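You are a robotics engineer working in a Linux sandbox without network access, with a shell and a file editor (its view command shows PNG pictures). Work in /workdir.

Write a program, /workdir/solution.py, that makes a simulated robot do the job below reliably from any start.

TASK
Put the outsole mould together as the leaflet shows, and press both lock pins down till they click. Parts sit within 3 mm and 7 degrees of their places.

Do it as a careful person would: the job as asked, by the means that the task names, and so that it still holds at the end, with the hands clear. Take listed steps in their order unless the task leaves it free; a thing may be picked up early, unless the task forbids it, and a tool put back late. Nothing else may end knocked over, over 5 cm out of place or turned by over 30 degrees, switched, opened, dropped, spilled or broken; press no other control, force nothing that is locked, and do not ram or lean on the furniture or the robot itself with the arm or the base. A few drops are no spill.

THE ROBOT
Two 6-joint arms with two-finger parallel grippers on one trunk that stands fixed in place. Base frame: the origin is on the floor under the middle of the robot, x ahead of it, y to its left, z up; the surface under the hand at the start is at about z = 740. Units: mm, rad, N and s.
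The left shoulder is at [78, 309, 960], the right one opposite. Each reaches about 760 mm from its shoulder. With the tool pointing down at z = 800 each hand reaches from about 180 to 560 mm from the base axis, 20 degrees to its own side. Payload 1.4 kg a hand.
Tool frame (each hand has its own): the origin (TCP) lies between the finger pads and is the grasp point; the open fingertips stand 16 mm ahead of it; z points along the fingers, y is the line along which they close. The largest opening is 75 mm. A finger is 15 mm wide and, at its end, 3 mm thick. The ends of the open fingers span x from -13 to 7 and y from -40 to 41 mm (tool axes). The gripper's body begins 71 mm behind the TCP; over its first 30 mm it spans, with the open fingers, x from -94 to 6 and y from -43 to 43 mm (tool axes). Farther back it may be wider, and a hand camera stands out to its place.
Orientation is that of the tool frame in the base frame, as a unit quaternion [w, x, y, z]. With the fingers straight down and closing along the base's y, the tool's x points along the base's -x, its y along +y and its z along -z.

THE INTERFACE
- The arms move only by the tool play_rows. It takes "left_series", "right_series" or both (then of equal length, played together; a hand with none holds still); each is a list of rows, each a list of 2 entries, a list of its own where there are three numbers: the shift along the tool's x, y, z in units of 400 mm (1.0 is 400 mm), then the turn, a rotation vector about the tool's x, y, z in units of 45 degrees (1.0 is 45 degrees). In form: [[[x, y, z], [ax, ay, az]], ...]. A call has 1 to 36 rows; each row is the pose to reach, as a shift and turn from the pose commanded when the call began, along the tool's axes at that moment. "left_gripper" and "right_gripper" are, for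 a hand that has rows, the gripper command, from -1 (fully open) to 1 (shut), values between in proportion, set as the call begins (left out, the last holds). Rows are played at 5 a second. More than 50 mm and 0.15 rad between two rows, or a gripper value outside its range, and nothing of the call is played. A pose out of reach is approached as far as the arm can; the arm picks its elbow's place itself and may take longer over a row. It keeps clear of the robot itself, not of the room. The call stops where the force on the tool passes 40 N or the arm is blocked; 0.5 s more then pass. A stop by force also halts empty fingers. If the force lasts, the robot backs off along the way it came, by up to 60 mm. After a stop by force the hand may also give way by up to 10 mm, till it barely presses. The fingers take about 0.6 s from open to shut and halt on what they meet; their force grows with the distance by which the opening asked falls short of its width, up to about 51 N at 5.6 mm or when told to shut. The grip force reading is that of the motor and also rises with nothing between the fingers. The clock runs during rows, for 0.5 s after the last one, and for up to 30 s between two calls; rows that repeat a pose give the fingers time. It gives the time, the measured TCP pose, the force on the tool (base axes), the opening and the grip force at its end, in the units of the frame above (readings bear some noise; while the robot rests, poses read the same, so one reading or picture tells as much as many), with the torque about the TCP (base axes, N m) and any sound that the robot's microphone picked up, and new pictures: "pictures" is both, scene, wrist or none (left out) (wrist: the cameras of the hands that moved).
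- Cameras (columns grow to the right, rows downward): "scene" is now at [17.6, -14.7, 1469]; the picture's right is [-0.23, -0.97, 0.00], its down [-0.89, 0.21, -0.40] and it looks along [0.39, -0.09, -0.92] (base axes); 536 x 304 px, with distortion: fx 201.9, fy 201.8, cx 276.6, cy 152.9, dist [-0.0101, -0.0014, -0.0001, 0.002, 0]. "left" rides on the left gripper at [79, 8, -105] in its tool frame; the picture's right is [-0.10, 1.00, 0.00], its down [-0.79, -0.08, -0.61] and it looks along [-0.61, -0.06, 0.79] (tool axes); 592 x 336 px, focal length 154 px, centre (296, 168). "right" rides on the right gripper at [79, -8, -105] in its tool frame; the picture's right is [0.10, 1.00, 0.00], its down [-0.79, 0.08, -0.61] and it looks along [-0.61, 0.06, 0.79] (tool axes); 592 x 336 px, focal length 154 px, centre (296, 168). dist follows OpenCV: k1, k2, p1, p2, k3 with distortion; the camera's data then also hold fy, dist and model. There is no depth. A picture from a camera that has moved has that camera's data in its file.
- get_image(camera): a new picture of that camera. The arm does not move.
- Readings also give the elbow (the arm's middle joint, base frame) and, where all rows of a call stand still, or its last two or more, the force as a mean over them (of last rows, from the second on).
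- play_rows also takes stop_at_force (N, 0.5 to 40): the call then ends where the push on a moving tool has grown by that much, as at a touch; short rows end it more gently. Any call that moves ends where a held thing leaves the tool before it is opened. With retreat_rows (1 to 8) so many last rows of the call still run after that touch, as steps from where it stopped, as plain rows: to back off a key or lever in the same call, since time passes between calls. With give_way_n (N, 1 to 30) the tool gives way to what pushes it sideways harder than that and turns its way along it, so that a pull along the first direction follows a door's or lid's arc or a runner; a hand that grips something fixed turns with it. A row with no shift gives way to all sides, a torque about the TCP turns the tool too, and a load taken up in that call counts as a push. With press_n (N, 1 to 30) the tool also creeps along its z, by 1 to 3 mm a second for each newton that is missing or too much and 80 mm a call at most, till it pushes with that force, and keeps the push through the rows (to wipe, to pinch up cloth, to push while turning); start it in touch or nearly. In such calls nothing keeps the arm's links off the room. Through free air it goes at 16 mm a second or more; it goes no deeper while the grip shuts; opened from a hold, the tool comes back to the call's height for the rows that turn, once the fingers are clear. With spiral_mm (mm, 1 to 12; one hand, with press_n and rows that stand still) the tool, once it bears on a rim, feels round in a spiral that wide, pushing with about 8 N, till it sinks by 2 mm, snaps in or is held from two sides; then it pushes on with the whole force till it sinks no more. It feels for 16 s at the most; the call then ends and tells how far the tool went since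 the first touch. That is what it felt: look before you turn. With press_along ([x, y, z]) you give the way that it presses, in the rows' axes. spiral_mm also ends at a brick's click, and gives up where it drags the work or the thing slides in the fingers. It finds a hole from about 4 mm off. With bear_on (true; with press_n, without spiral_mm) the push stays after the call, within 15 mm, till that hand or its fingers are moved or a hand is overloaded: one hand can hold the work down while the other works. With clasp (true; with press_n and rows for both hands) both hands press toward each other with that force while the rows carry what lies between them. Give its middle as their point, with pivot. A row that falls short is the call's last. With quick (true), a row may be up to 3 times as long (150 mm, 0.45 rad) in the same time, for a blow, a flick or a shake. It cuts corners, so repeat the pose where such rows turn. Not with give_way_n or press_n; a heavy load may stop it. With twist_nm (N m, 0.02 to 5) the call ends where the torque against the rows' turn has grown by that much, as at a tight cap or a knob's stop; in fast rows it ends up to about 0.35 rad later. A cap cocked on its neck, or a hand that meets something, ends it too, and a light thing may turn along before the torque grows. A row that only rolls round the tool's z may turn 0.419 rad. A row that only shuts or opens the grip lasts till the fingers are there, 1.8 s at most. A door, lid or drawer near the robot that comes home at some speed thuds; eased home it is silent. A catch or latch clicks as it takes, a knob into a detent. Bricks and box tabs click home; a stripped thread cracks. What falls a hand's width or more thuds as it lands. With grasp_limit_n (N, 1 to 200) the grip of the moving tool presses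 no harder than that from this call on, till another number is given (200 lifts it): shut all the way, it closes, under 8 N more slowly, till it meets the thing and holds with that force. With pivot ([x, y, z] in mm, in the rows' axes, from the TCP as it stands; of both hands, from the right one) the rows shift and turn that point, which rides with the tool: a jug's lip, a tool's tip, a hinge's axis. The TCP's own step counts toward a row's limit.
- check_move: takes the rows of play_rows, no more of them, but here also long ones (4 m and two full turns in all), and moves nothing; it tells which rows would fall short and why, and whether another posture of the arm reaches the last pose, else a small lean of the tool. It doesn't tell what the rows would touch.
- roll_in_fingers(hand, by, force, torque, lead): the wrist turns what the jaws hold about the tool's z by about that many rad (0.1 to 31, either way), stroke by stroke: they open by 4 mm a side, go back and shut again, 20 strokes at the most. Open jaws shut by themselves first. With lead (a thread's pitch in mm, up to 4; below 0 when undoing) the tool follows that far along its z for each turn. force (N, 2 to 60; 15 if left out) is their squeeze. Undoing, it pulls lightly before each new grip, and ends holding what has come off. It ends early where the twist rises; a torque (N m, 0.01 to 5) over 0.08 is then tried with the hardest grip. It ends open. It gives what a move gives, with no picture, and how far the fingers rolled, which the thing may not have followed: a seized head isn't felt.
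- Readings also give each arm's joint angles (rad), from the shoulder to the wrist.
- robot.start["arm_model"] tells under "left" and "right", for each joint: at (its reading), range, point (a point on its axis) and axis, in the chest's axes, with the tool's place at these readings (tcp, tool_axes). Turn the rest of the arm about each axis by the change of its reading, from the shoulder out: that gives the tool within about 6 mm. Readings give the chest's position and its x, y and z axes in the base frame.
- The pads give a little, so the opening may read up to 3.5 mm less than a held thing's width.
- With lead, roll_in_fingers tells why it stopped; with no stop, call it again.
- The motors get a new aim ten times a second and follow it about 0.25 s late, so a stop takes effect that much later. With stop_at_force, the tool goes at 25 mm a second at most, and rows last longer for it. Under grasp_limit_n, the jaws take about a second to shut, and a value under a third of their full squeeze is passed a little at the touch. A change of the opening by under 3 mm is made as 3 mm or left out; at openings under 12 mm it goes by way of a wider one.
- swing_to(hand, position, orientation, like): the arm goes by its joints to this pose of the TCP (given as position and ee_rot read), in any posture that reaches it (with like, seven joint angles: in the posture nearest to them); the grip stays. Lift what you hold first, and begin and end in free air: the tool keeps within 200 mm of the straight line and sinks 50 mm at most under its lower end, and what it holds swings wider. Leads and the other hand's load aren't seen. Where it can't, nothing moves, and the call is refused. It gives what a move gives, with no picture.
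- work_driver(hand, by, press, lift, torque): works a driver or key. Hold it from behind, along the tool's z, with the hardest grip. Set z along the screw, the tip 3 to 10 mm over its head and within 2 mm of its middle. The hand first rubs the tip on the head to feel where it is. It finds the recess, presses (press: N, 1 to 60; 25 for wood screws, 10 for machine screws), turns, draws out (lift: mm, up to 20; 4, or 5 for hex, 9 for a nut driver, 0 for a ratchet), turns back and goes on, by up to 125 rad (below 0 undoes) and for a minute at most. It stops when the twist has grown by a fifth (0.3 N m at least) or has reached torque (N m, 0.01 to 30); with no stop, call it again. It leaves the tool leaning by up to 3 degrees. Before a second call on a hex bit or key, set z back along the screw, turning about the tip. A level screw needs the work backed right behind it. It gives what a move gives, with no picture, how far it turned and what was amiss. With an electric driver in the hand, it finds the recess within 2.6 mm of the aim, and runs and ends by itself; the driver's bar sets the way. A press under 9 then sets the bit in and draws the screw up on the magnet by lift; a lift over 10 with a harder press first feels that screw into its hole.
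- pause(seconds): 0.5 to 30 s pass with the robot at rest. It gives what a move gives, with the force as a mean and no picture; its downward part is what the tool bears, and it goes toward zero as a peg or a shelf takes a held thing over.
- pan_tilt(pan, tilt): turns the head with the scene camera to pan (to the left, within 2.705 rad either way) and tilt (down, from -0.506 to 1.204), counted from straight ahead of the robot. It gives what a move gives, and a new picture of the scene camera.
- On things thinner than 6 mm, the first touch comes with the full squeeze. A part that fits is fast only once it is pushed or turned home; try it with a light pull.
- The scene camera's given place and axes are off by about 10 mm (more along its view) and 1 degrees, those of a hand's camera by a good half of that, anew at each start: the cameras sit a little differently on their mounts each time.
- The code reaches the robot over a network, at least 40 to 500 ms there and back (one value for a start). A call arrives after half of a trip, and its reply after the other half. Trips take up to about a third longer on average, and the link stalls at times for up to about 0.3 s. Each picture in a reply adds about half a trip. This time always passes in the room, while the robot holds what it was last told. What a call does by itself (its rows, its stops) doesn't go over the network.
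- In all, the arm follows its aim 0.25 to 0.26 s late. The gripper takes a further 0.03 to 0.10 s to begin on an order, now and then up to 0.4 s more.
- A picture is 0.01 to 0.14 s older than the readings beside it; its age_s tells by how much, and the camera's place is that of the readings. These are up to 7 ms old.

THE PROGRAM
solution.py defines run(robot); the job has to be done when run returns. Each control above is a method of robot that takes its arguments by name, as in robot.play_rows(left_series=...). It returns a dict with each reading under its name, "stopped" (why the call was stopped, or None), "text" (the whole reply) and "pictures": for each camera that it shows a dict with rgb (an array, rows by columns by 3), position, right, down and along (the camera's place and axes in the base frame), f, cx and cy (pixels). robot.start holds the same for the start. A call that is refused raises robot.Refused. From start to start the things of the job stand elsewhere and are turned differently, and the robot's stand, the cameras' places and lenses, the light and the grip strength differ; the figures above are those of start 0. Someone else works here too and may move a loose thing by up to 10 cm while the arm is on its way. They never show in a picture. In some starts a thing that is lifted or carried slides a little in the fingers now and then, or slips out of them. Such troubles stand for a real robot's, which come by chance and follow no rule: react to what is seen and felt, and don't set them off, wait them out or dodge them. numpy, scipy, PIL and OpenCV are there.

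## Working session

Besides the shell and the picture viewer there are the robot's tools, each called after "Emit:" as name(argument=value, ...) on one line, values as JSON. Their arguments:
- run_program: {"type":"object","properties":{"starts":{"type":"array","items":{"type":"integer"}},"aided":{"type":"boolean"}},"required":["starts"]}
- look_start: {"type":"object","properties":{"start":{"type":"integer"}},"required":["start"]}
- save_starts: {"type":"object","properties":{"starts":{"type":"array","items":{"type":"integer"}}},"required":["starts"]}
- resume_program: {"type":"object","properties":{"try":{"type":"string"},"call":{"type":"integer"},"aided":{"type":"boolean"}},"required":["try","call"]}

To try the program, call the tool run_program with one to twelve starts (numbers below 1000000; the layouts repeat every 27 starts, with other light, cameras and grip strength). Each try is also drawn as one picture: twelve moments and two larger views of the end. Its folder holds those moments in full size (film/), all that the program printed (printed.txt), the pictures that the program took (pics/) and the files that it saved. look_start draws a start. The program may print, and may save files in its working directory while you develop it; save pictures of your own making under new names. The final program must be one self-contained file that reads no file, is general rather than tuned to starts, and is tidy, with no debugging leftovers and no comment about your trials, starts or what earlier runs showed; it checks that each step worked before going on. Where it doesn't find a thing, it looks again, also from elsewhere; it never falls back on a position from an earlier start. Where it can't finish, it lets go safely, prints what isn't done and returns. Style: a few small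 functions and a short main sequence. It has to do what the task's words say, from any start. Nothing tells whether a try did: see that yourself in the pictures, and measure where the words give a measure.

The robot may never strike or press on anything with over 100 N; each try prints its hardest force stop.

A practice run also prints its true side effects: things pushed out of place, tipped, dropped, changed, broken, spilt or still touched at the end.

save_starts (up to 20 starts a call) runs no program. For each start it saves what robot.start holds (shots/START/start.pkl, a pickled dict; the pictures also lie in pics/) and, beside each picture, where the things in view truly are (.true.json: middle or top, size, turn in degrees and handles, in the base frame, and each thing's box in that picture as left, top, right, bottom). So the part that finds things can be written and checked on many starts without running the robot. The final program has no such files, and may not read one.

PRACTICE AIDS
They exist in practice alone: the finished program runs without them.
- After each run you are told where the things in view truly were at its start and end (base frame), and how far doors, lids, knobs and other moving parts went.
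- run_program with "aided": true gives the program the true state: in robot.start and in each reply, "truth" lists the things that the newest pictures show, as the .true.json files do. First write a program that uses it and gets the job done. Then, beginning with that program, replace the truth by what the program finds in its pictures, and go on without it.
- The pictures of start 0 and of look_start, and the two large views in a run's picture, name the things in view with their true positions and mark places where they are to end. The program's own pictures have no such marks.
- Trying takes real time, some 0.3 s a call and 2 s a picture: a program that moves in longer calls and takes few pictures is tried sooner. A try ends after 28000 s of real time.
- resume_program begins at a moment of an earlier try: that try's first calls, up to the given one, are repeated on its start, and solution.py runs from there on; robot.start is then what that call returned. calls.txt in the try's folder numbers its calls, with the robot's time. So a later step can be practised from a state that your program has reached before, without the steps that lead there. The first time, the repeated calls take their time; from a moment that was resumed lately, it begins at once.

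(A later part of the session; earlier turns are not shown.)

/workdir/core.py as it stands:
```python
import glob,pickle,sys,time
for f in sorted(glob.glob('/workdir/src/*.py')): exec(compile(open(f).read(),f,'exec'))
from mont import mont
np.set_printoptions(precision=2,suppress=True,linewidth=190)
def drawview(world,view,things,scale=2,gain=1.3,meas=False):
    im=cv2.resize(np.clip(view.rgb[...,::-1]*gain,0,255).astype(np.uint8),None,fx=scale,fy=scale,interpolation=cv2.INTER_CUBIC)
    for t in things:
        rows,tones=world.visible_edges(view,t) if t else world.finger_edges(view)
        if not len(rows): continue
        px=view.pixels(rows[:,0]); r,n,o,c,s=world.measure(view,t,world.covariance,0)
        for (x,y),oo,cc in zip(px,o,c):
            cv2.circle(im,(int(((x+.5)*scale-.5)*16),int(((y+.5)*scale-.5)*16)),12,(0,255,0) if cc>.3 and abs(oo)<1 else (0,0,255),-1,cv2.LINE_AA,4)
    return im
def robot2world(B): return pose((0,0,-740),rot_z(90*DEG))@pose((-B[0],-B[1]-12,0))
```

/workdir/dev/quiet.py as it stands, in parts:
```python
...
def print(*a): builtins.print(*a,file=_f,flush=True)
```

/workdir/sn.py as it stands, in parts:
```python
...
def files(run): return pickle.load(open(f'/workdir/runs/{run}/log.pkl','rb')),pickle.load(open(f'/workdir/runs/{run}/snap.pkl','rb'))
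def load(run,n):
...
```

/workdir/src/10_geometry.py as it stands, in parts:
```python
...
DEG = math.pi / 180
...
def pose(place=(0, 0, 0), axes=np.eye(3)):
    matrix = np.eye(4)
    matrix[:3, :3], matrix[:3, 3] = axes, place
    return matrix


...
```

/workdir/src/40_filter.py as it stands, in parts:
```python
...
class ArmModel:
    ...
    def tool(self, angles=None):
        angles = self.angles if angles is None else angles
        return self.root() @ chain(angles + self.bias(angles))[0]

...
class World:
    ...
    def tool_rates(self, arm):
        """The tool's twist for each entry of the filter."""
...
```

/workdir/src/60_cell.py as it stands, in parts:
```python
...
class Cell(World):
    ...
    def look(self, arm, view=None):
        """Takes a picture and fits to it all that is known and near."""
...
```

```bash
cd /workdir && python3 - <<'E'
from sn import *
(st,L),S=files('023_start12')
for n in (116,118,121,123):
    name,kw,o=L[n-1]; r=np.array(kw['left_series']); print(n,len(r)); 
    if n>116: print(np.c_[r[:,0]*400,r[:,1]*45].round(1))
    print(o['left_position'],o['left_ee_rot'],o['left_torque'],o['left_joint angles'],[ (k,v) for k,v in o.items() if 'allow' in k or 'short' in k])
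print(L[119][2]['left_position'],L[119][2]['left_ee_rot'])
print(st['arm_model']['left'])
E
```

```text
116 26
[518.3, 136.1, 791.2] [0.001, -0.002, 1.0, 0.007] [0.04, 0.04, 0.03] [0.319, 1.333, 0.0, 0.442, 1.368, 1.585, 0.323] [("left joints allow a turn about the tool's z of", [2.443, -1.745])]
118 7
[[ -6.   -3.3 -15.8   0.3  -2.4   0.2]
 [-10.9  -5.  -17.5   0.5  -3.7   0.2]
 [-16.1  -6.6 -19.3   0.6  -5.1   0.1]
 [-21.3  -8.8 -21.4   1.   -6.5   0.1]
 [-26.5 -11.1 -23.6   1.4  -7.9   0.1]
 [-31.9 -13.4 -26.1   1.8  -9.3   0. ]
 [-31.9 -13.4 -26.1   1.8  -9.3   0. ]]
[519.5, 134.3, 793.2] [0.009, 0.0, 1.0, 0.009] [0.04, 0.06, -0.01] [0.325, 1.309, 0.0, 0.478, 1.342, 1.593, 0.325] [("left joints allow a turn about the tool's z of", [2.443, -1.745])]
121 6
[[ -9.8  -3.5  -9.6   0.4  -2.8  -0. ]
 [-16.4  -6.2 -10.1   0.9  -4.6  -0.1]
 [-23.   -8.9 -10.6   1.4  -6.3  -0.1]
 [-29.4 -11.6 -11.2   1.8  -8.1  -0.2]
 [-35.8 -14.3 -11.8   2.3  -9.8  -0.3]
 [-35.8 -14.3 -11.8   2.3  -9.8  -0.3]]
[523.9, 127.1, 795.6] [0.029, 0.004, 1.0, 0.002] [-0.03, 0.01, -0.01] [0.337, 1.267, 0.0, 0.548, 1.274, 1.595, 0.326] [("left joints allow a turn about the tool's z of", [2.443, -1.745])]
123 5
[[15.2  6.1 -4.3 -1.   3.8  0.2]
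 [ 7.5  4.9 -4.3 -0.7  2.1 -0.1]
 [-0.1  3.7 -4.4 -0.3  0.3 -0.4]
 [-7.6  2.5 -4.5 -0.  -1.5 -0.6]
 [-7.6  2.5 -4.5 -0.  -1.5 -0.6]]
[526.6, 126.7, 798.6] [0.034, 0.002, 0.999, 0.001] [-0.02, 0.13, -0.05] [0.335, 1.26, 0.0, 0.546, 1.271, 1.595, 0.33] [("left joints allow a turn about the tool's z of", [2.443, -1.745])]
[520.2, 134.4, 797.4] [0.01, 0.001, 1.0, 0.008]
{'at': [-0.784, 0.07383, 0.0, 1.82073, 1.23866, 1.58249, -0.78086], 'range': [[-2.58309, 3.01942], [-1.53589, 2.05949], [0.0, 0.0], [0.03491, 3.05433], [-1.53589, 1.53589], [0.03491, 3.10669], [-2.05949, 2.05949]], 'point': [[60.0, 300.0, -40.9], [74.2, 314.1, 0.0], [74.2, 314.1, 0.0], [88.0, 327.9, 263.3], [266.0, 505.4, 242.2], [294.3, 533.7, 168.5], [266.3, 506.3, 132.9]], 'axis': [[0.0, 0.0, -1.0], [-0.7062, 0.7081, 0.0], [0.0, 0.0, 0.0], [-0.7062, 0.7081, 0.0], [-0.7062, 0.7081, 0.0], [0.708, 0.7061, 0.0084], [0.0024, -0.0142, 0.9999]], 'slides': [False, False, False, False, False, False, False], 'tcp': [222.0, 508.0, 2.0], 'tool_axes': [[-1.0, -0.0032, 0.0023], [-0.0032, 0.9999, 0.0142], [-0.0024, 0.0142, -0.9999]]}
```

```bash
cd /workdir && cat > t17.py <<'E'
from sn import *
NAMES={'heel tread plate':'heel','arch tread plate':'arch','ball tread plate':'ball','toe tread plate':'toe','size stamp':'stamp','heel filler':'filler','mould frame':'frame','mould lid':'lid'}
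run=sys.argv[1]; (st,L),S=files(run)
print({k:v for k,v in L[max(S)-1][2]['pictures'].popitem()[1].items() if k!='rgb'}) if 0 else 0
T={}
for o in [st]+[l[2] for l in L]:
    t=o.get('truth') or []
    for x in (t['things'] if isinstance(t,dict) else t):
        T.setdefault(x['name'],x)
print(T['pouring bush'], {k:v for k,v in L[sorted(S)[3]-1][2]['pictures']['right'].items() if k!='rgb'})
for n in map(int,sys.argv[2:]):
    c,a,v=load(run,n); c.look(a,v); R=c.tool_rates(a)
    print(n,'tool',a.tool()[:3,3],'sd',np.sqrt(np.diag(R@c.covariance@R.T))[:3],'mount',a.errors['mount'][:3],a.errors['mount'][3:]/DEG,'sd',np.sqrt(np.diag(c.covariance)[c.slots[a,'mount']])[:3],'stand',a.errors['stand'][:3],a.errors['stand'][3:]/DEG,'off',a.errors['offset']/DEG)
    if a.load: print('    in hand',a.load.pose[:3,3],'sd',np.sqrt(np.diag(c.covariance)[c.slots[a.load]])[:3])
E
python3 t17.py 023_start1 4 12 49 55 59 61 73 150 238 242 262 340
```

```text
{'name': 'pouring bush', 'centre': [443.0, 235.0, 779.0], 'size': [24.0, 24.0, 26.0], 'yaw': -90.0, 'tilt': 0, 'foot_top_z': [767.0, 792.0]} {'position': array([ 358.4, -298.9,  929. ]), 'right': array([-0.87,  0.49, -0.04]), 'down': array([0.19, 0.42, 0.89]), 'along': array([ 0.45,  0.77, -0.46]), 'f': 153.8, 'cx': 296.0, 'cy': 168.0, 'age_s': 0.1}
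4 tool [  6.59 -61.73 204.92] sd [10.14  7.59  7.23] mount [0.6  0.23 6.94] [-0.03  0.05  0.18] sd [5.98 5.99 7.33] stand [-42.37  32.28  -0.69] [-0.02 -0.01 -0.7 ] off [-1.57  2.87  1.47 -0.72  0.74  4.69]
12 tool [  43.7  -109.1   121.37] sd [0.96 0.75 0.68] mount [ 9.19  1.93 -4.68] [ 0.24 -0.48 -0.39] sd [0.27 0.72 0.51] stand [-89.24 -25.53   0.14] [ 0.02 -0.02 -0.07] off [-0.17 -0.32 -0.55  0.8  -0.01  0.44]
49 tool [225.31  17.81  99.08] sd [0.3  0.4  0.48] mount [ 9.22  1.64 -4.6 ] [ 0.18 -0.52 -0.48] sd [0.23 0.64 0.44] stand [-90.05 -25.45   0.62] [ 0.2  -0.16 -0.05] off [-0.2  -0.08 -0.4   0.81  0.04  0.8 ]
55 tool [229.99  21.49  27.34] sd [0.27 0.35 0.36] mount [ 9.26  1.63 -4.57] [ 0.18 -0.54 -0.48] sd [0.22 0.63 0.44] stand [-90.35 -26.1    1.12] [ 0.22 -0.15 -0.05] off [-0.26  0.14 -0.55  0.82  0.05  0.8 ]
59 tool [230.92  21.2   53.67] sd [0.26 0.34 0.38] mount [ 9.26  1.61 -4.58] [ 0.18 -0.54 -0.49] sd [0.22 0.63 0.44] stand [-90.51 -26.29   1.26] [ 0.21 -0.17 -0.06] off [-0.27  0.18 -0.55  0.8   0.05  0.8 ]
    in hand [ 5.13  0.21 26.45] sd [0.65 0.29 0.93]
61 tool [-1.35 -5.03 74.19] sd [0.28 0.28 0.36] mount [ 9.21  1.51 -4.55] [ 0.15 -0.52 -0.52] sd [0.21 0.62 0.43] stand [-90.91 -26.19   1.34] [ 0.27 -0.23 -0.1 ] off [-0.25  0.01 -0.49  0.75  0.04  0.82]
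    in hand [ 5.28  0.2  26.84] sd [0.76 0.29 1.09]
73 tool [-7.34 -3.64 42.66] sd [0.26 0.28 0.34] mount [ 9.17  1.49 -4.55] [ 0.15 -0.5  -0.52] sd [0.21 0.61 0.43] stand [-90.76 -26.37   1.43] [ 0.28 -0.23 -0.1 ] off [-0.24  0.05 -0.39  0.67  0.03  0.82]
    in hand [ 5.    0.09 27.96] sd [0.99 0.27 1.27]
150 tool [-48.93  -3.33  56.42] sd [0.23 0.27 0.29] mount [ 9.07  1.35 -4.82] [ 0.11 -0.42 -0.56] sd [0.18 0.5  0.41] stand [-90.22 -26.56   2.16] [ 0.5  -0.31 -0.11] off [-0.16  0.12 -0.01  0.29  0.08  0.95]
    in hand [12.44  0.04 33.36] sd [0.76 0.24 1.16]
238 tool [349.29 -54.19  21.08] sd [0.45 0.55 0.39] mount [ 9.33  1.74 -4.64] [ 0.21 -0.57 -0.45] sd [0.13 0.41 0.35] stand [-89.94 -25.98   1.71] [ 0.58 -0.33  0.  ] off [-0.27 -0.07  0.36  0.4   0.24  0.88]
242 tool [350.32 -52.54  51.96] sd [0.47 0.57 0.46] mount [ 9.34  1.75 -4.65] [ 0.21 -0.56 -0.45] sd [0.13 0.41 0.35] stand [-89.97 -25.95   1.75] [ 0.57 -0.33 -0.  ] off [-0.26 -0.07  0.39  0.39  0.24  0.87]
    in hand [ 5.45 -0.05 21.33] sd [0.64 0.33 0.94]
262 tool [-47.58  -4.9   66.53] sd [0.2  0.23 0.26] mount [ 9.35  1.79 -4.84] [ 0.21 -0.54 -0.43] sd [0.12 0.41 0.35] stand [-89.67 -26.22   1.55] [ 0.69 -0.35 -0.08] off [-0.14  0.07  0.32  0.38  0.2   0.9 ]
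    in hand [ 4.76  0.39 22.36] sd [0.85 0.27 1.24]
340 tool [-50.04  -3.36  57.82] sd [0.21 0.22 0.26] mount [ 9.31  1.84 -4.91] [ 0.23 -0.52 -0.42] sd [0.12 0.41 0.33] stand [-89.3  -26.4    1.62] [ 0.82 -0.36 -0.19] off [0.06 0.2  0.31 0.24 0.16 0.93]
    in hand [ 3.49  0.41 23.1 ] sd [0.95 0.24 1.28]
```

```bash
cd /workdir && ls && wc -l src/*.py dev/*.py && cat mk.sh lg.sh
```

```text
__pycache__
cal1.py
cal2.py
cal3.py
core.py
dev
ed.py
fing.py
fitbase.py
kin.py
kk.py
lg.sh
mk.sh
mont.py
ortho.py
pics
pl.py
rect.py
rp.py
runs
shots
sn.py
solution.py
src
start0
t1.py
t10.py
t11.py
t12.py
t13.py
t14.py
t15.py
t16.py
t17.py
t2.py
t3.py
t4.py
t5.py
t6.py
t7.py
t8.py
t9.py
trk.py
v
  152 src/10_geometry.py
  173 src/20_shapes.py
  193 src/30_vision.py
  258 src/40_filter.py
  143 src/50_arm.py
  217 src/60_cell.py
  125 src/70_plan.py
  256 src/80_skills.py
   32 dev/base0.py
   73 dev/base1.py
   14 dev/e1.py
   25 dev/e2.py
   18 dev/e3.py
    9 dev/e4.py
   13 dev/e5.py
   30 dev/e6.py
   34 dev/e7.py
    4 dev/full.py
  143 dev/hook.py
    2 dev/quiet.py
 1914 total
#!/bin/bash
cd /workdir; cat src/*.py dev/hook.py "$@" > solution.py; python3 -m py_compile solution.py
#!/bin/bash
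# lg.sh run from to [pattern to drop]
awk -v a=$2 -v b=$3 -F'[][]' '$2>=a && $2<=b' /workdir/runs/$1/out.txt | grep -vE "${4:-glide err}" | sed -E 's/ leads \[.*//; s/ (lid|rac|fra|ven|bus|gui|loc)[0-9]+\b/&/g' | cut -c1-${W:-190}
```

```bash
cd /workdir && cat src/00*.py src/10*.py src/20*.py 2>/dev/null
```

```text
"""Assembles the outsole mould as its leaflet shows and presses both lock pins home.

All places are in the mould's frame: the origin lies on the table under the middle of the base,
x runs from heel to toe, y away from the robot and z up. Units are mm and rad.

The hand cameras are the only measure of place. Known shapes are fitted to the edges in every
picture, and one Kalman filter keeps both the parts' poses and the errors of each arm.
"""
import collections
import functools
import itertools
import math

import cv2
import numpy as np
from scipy.interpolate import CubicSpline
from scipy.spatial.transform import Rotation

DEG = math.pi / 180
UP = np.array([0.0, 0.0, 1.0])
norm = np.linalg.norm


class Trouble(Exception):
    """A step did not work."""


# ---------------------------------------------------------------- geometry

def rot_x(a):
    c, s = math.cos(a), math.sin(a)
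    return np.array([[1, 0, 0], [0, c, -s], [0, s, c]])


def rot_y(a):
    c, s = math.cos(a), math.sin(a)
    return np.array([[c, 0, s], [0, 1, 0], [-s, 0, c]])


def rot_z(a):
    c, s = math.cos(a), math.sin(a)
    return np.array([[c, -s, 0], [s, c, 0], [0, 0, 1]])


def rotation(vector):
    return cv2.Rodrigues(np.array(vector, float))[0]


def rotation_vector(matrix):
    return Rotation.from_matrix(matrix).as_rotvec()


def pose(place=(0, 0, 0), axes=np.eye(3)):
    matrix = np.eye(4)
    matrix[:3, :3], matrix[:3, 3] = axes, place
    return matrix


def inverse(matrix):
    return pose(-matrix[:3, :3].T @ matrix[:3, 3], matrix[:3, :3].T)


def moved(matrix, points):
    return np.asarray(points) @ matrix[:3, :3].T + matrix[:3, 3]


def nudged(matrix, twist):
    """The pose shifted by twist[:3] and turned about its own origin by twist[3:]."""
    return pose(matrix[:3, 3] + twist[:3], rotation(twist[3:]) @ matrix[:3, :3])


def twist_between(start, end):
    return np.r_[end[:3, 3] - start[:3, 3], rotation_vector(end[:3, :3] @ start[:3, :3].T)]


def carried_twist(frame, other):
    """The matrix that gives the twist of another frame which rides on the first."""
    matrix = np.eye(6)
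    matrix[:3, 3:] = np.cross(np.eye(3), other[:3, 3] - frame[:3, 3]).T
    return matrix


def raised(matrix, height):
    return pose(UP * height) @ matrix


def heading(matrix, axis=0):
    return math.atan2(matrix[1, axis], matrix[0, axis])


def wrapped(angle):
    return (angle + math.pi) % (2 * math.pi) - math.pi


def unit(vectors):
    return vectors / np.maximum(norm(vectors, axis=-1, keepdims=True), 1e-9)


def hand_axes(yaw, pitch):
    """Fingers down, closing level, and leaning by pitch towards the heading yaw."""
    return rot_z(yaw) @ rot_y(-pitch) @ np.diag([-1.0, 1.0, -1.0])


# ---------------------------------------------------------------- arm kinematics

JOINTS = [(rot_z, 2, (20, 0, 0)), (rot_y, 1, (0, 0, 264)), (rot_y, 1, (245, 0, 60)),
          (rot_y, 1, (74, 0, 0)), (rot_z, 2, (35.3, 0, 0)), (rot_x, 0, (131, 0, -44))]
FLANGE = rot_y(90 * DEG)
JOINT_LOW = np.array([-1.5, -0.3, -1.15, -1.535, -1.535, -2.059])
JOINT_HIGH = np.array([1.5, 2.059, 1.483, 1.535, 1.535, 2.059])


def chain(angles):
    """The tool's pose from the shoulder, and each joint's axis and a point on it."""
    place, axes, pivots, spindles = np.zeros(3), np.eye(3), [], []
    for angle, (turn, axis, link) in zip(angles, JOINTS):
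        pivots.append(place)
        spindles.append(axes[:, axis])
        axes = axes @ turn(angle)
        place = place + axes @ link
    return pose(place, axes @ FLANGE), np.array(spindles), np.array(pivots)


def jacobian(angles):
    tool, spindles, pivots = chain(angles)
    return np.vstack([np.cross(spindles, tool[:3, 3] - pivots).T, spindles.T])


def joint_angles(tools):
    """The joint angles for tool poses given from the shoulder; the arm is stretched if they are too far."""
    x, y, up = np.moveaxis(tools[..., :3, 3] - tools[..., :3, :3] @ (44, 0, 166.3), -1, 0)
    swing, axes = np.arctan2(y, x), tools[..., :3, :3] @ FLANGE.T
    cos, sin = np.cos(swing)[..., None], np.sin(swing)[..., None]
    ahead, across = cos * axes[..., 0, :] + sin * axes[..., 1, :], cos * axes[..., 1, :] - sin * axes[..., 0, :]
    dip = np.arctan2(-axes[..., 2, 0], ahead[..., 0])
    out, up = np.hypot(x, y) - 20 - 74 * np.cos(dip), up + 74 * np.sin(dip)
    forearm = math.hypot(245, 60)
    cosine = (out ** 2 + up ** 2 - 264 ** 2 - forearm ** 2) / (2 * 264 * forearm)
    bend = np.arccos(np.clip(cosine, -1, 1))
    shoulder = np.arctan2(out, up) - np.arctan2(forearm * np.sin(bend), 264 + forearm * cosine)
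    elbow = bend - math.atan2(245, 60)
    return np.stack([swing, shoulder, elbow, dip - shoulder - elbow, np.arcsin(np.clip(across[..., 0], -1, 1)),
                     np.arctan2(-across[..., 2], across[..., 1])], -1)


def gravity_torques(angles):
    """Roughly what the arm's own weight asks of each joint, in N m."""
    tool, spindles, pivots = chain(angles)
    centres = np.vstack([(pivots[1:4] + pivots[2:5]) / 2, pivots[4], moved(tool, (-35, 0, -90))])
    weights = np.array([14.4, 9.6, 4.6, 3.9, 7.8])[:, None] * -UP / 1000
    return np.array([0] + [np.cross(centres[j - 1:] - pivots[j], weights[j - 1:]).sum(0) @ spindles[j]
                           for j in range(1, 6)])


# ---------------------------------------------------------------- shapes

def circle(radius, x=0.0, y=0.0):
    angles = np.linspace(0, 2 * math.pi, int(12 + 1.5 * radius), endpoint=False)
    radius /= math.cos(angles[1] / 2)
    return np.c_[x + radius * np.cos(angles), y + radius * np.sin(angles)]


def rectangle(length, width, x=0.0, y=0.0):
    return np.array([[-1, -1], [1, -1], [1, 1], [-1, 1]]) * (length / 2, width / 2) + (x, y)


def subdivided(outline, step):
    ends = np.roll(outline, -1, 0)
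    return np.vstack([np.linspace(a, b, int(norm(b - a) / step) + 1, endpoint=False)
                      for a, b in zip(outline, ends)])


class Prism:
    """An upright slab: a counter-clockwise outline with holes, between two heights.

    tone names its colour, and shows tells whether its whole silhouette or only its top stands out.
    """

    def __init__(self, outline, bottom, top, tone, holes=(), shows='silhouette'):
        self.outline = subdivided(outline, 5)
        self.holes = [subdivided(hole[::-1], 5) for hole in holes]
        self.bottom, self.top, self.tone, self.shows = bottom, top, tone, shows
        self.corner = outline.min(0) - 4
        solid = np.zeros(np.ceil((outline.max(0) + 4 - self.corner) * 4).astype(int)[::-1], np.uint8)
        loops = [np.round((loop - self.corner) * 64).astype(np.int32) for loop in [outline, *holes]]
        cv2.fillPoly(solid, loops, 1, shift=4)
        self.field = (cv2.distanceTransform(1 - solid, cv2.DIST_L2, 5)
                      - cv2.distanceTransform(solid, cv2.DIST_L2, 5)) / 4

    def distance(self, points):
        """How far the points lie outside the slab; below zero inside it."""
        cells = (points[..., :2] - self.corner) * 4
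        inside = np.clip(cells, 0, np.array(self.field.shape[::-1]) - 1)
        column, row = np.moveaxis(np.round(inside).astype(int), -1, 0)
        beside = self.field[row, column] + norm(cells - inside, axis=-1) / 4
        over = np.maximum(points[..., 2] - self.top, self.bottom - points[..., 2])
        return np.where(np.minimum(beside, over) > 0, np.hypot(beside, over), np.maximum(beside, over))

    def hides(self, points, eye):
        """Which of the points this slab hides from the eye."""
        rays = eye - points
        low = np.r_[self.outline.min(0), self.bottom]
        high = np.r_[self.outline.max(0), self.top]
        crossings = (np.array([low, high])[:, None] - points) / np.where(np.abs(rays) < 1e-6, 1e-6, rays)
        enter, leave = np.maximum(crossings.min(0).max(1), 0), np.minimum(crossings.max(0).min(1), 1)
        hidden = enter < leave
        steps = np.linspace(enter[hidden], leave[hidden], 14)[1:-1, :, None]
        hidden[hidden] = (self.distance(points[hidden] + steps * rays[hidden]) < -0.7).any(0)
        return hidden

    def edges(self, eye):
        """Points on the edges that the eye may see, with each edge's direction and outer side."""
        found = []
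        for loop in [self.outline] + self.holes * int(eye[2] > self.top):
            ends = np.roll(loop, -1, 0)
            middles, along = (loop + ends) / 2, np.c_[unit(ends - loop), np.zeros(len(loop))]
            outward = np.cross(along, UP)
            facing = ((eye[:2] - middles) * outward[:, :2]).sum(1) > 0
            top = np.hstack([middles, np.full((len(loop), 1), self.top), along, outward])
            if loop is not self.outline:
                found.append(np.c_[top, np.ones(len(top))])
                continue
            if self.shows == 'top':
                rim = top[np.full(len(top), eye[2] > self.top)]
            else:
                top[:, 8] = 1
                bottom = np.hstack([middles, np.full((len(loop), 1), self.bottom), along, outward - UP])
                corners = np.flatnonzero(facing != np.roll(facing, 1))
                sides = [[*loop[k], z, *UP, *(outward[k] + outward[k - 1])] for k in corners
                         for z in np.arange(self.bottom + 1.5, self.top - 1, 3)]
                rim = np.vstack([top[facing != (eye[2] > self.top)], bottom[facing != (eye[2] < self.bottom)],
                                 np.reshape(sides, (-1, 9))])
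            found.append(np.c_[rim, np.zeros(len(rim))])
        return np.vstack(found)


def corner_points(prisms):
    return np.vstack([np.c_[prism.outline, np.full(len(prism.outline), z)]
                      for prism in prisms for z in (prism.bottom, prism.top)])


SOLE = np.array([
    (-75.8, 0), (-74.5, -7.5), (-70, -14.7), (-61.7, -20), (-50, -22.2), (-35, -21.8), (-20, -21.2),
    (-5, -22.3), (10, -25.8), (25, -29.7), (38, -30.8), (50, -30), (60, -27), (70, -19), (74.7, -10.8),
    (75.8, -3.3), (74.7, 4), (70, 13), (60, 22), (50, 27), (40, 29.5), (30, 30.3), (18.3, 29.7),
    (5, 27.3), (-10, 24.3), (-25, 23), (-35, 22.4), (-45, 22.6), (-55, 21.8), (-63.3, 18.8), (-70, 14.2),
    (-74.2, 7.5)])


def sole(grown):
    """The pocket's outline, grown by a margin."""
    loop = np.vstack([SOLE, SOLE[0]])
    lengths = np.r_[0, np.cumsum(norm(np.diff(loop, axis=0), axis=1))]
    curve = CubicSpline(lengths, loop, bc_type='periodic')
    steps = np.linspace(0, lengths[-1], 110, endpoint=False)
    return curve(steps) + grown * unit(curve(steps, 1))[:, ::-1] * (1, -1)


def cut(outline, start, end):
    """The part of an outline between two values of x."""
    for limit, side in ((start, 1), (end, -1)):
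        kept = []
        for a, b in zip(outline, np.roll(outline, -1, 0)):
            if side * (a[0] - limit) >= 0:
                kept.append(a)
            if (a[0] - limit) * (b[0] - limit) < 0:
                kept.append(a + (b - a) * (limit - a[0]) / (b[0] - a[0]))
        outline = np.array(kept)
    return outline


def eared_sole():
    """The outline of frame and lid: the sole with an ear for the pins at each end."""
    rim, ear = sole(7.4), 12.6
    angles = np.linspace(-90, 90, 11) * DEG
    tip = np.c_[120 + ear * np.cos(angles), ear * np.sin(angles)]
    near = cut(rim[:, ::-1], -99, -ear)[:, ::-1]
    far = cut(rim[:, ::-1], ear, 99)[:, ::-1]
    near, far = np.roll(near, -near[:, 0].argmin(), 0), np.roll(far, -far[:, 0].argmax(), 0)
    return np.vstack([near, tip, far, -tip])


BASE_TOP, POCKET_FLOOR, LID_TOP, RACK_TOP = 28, 23, 58, 34
GUIDE_X, LOCK_X, STAMP_X, BUSH_X, VENT_X = 94.8, 119.9, -10.8, -36.5, (-66.8, 58)
PLATE_X = {'heel': (-75, -30.2), 'arch': (-29.3, 7.3), 'ball': (8.2, 41.6), 'toe': (42.5, 75)}
RACK_SEATS = {'vent': (-129, -95), 'bush': (-55,), 'guide pin': (79, 119)}


def plate(name, holes=()):
    outline = cut(sole(-0.9), *PLATE_X[name])
    return Prism(outline - (np.mean(PLATE_X[name]), 0), 0, 14, 'green', holes)


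PIN_HOLES = [circle(radius, side * x) for radius, x in ((5, GUIDE_X), (4, LOCK_X)) for side in (-1, 1)]
LID_HOLES = [circle(5.3, BUSH_X)] + [circle(3.6, x) for x in VENT_X]
SHAPES = {
    'base': [Prism(rectangle(300, 120), POCKET_FLOOR, BASE_TOP, 'pale', PIN_HOLES + [sole(0)], 'top'),
             Prism(rectangle(300, 120), 0, POCKET_FLOOR, None, PIN_HOLES + [circle(6.3, STAMP_X)])],
    'stamp': [Prism(circle(5.6), 0, 21, 'yellow')],
    'heel': [plate('heel'), Prism(circle(2.5), 14, 24, None)],
    'arch': [plate('arch', [circle(6.8)])],
    'ball': [plate('ball')],
    'toe': [plate('toe')],
    'filler': [Prism(circle(12), 0, 10, 'brown', [circle(3.2)])],
    'frame': [Prism(eared_sole(), 0, 22, 'pale', PIN_HOLES + [sole(0)], 'top')],
    'lid': [Prism(eared_sole(), 0, 8, 'pale', PIN_HOLES + LID_HOLES, 'top'),
            Prism(rectangle(36, 12.5, 4.2), 8, 30, 'dark')],
    'rack': [Prism(rectangle(300, 36), 0, RACK_TOP, 'brown', [circle(4, -9), circle(4, 37)])],
    'leaflet foot': [Prism(rectangle(365, 30, y=15), 0, 0.1, 'paper', shows='top')],
    'leaflet': [Prism(rectangle(390, 290, y=145), -20, 0, None)],
    'next workplace': [Prism(rectangle(200, 600), 0, 45, None)],
    'guide pin': [Prism(circle(4.9), 0, 55, 'steel')],
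    'vent': [Prism(circle(6.5), 7, 19.5, 'copper'), Prism(circle(3.1), 0, 7, None)],
    'bush': [Prism(circle(12), 7, 25.5, 'yellow'), Prism(circle(4.8), 0, 7, None)],
    'lock pin': [Prism(circle(10), 45, 60, 'red'), Prism(circle(3.4), 2, 45, 'steel')],
}
ROUND = ('stamp', 'filler', 'guide pin', 'vent', 'bush', 'lock pin')


def rests(name):
    """The ways in which a part may lie on the table, with its most telling prism over the origin."""
    prisms = SHAPES[name]
    radius = prisms[0].outline[0, 0]
    lying = pose((-(prisms[0].bottom + prisms[0].top) / 2, 0, radius), rot_y(90 * DEG))
    return [pose()] * (name not in ('lock pin',)) + [lying] * (name in ROUND and name != 'filler')
```

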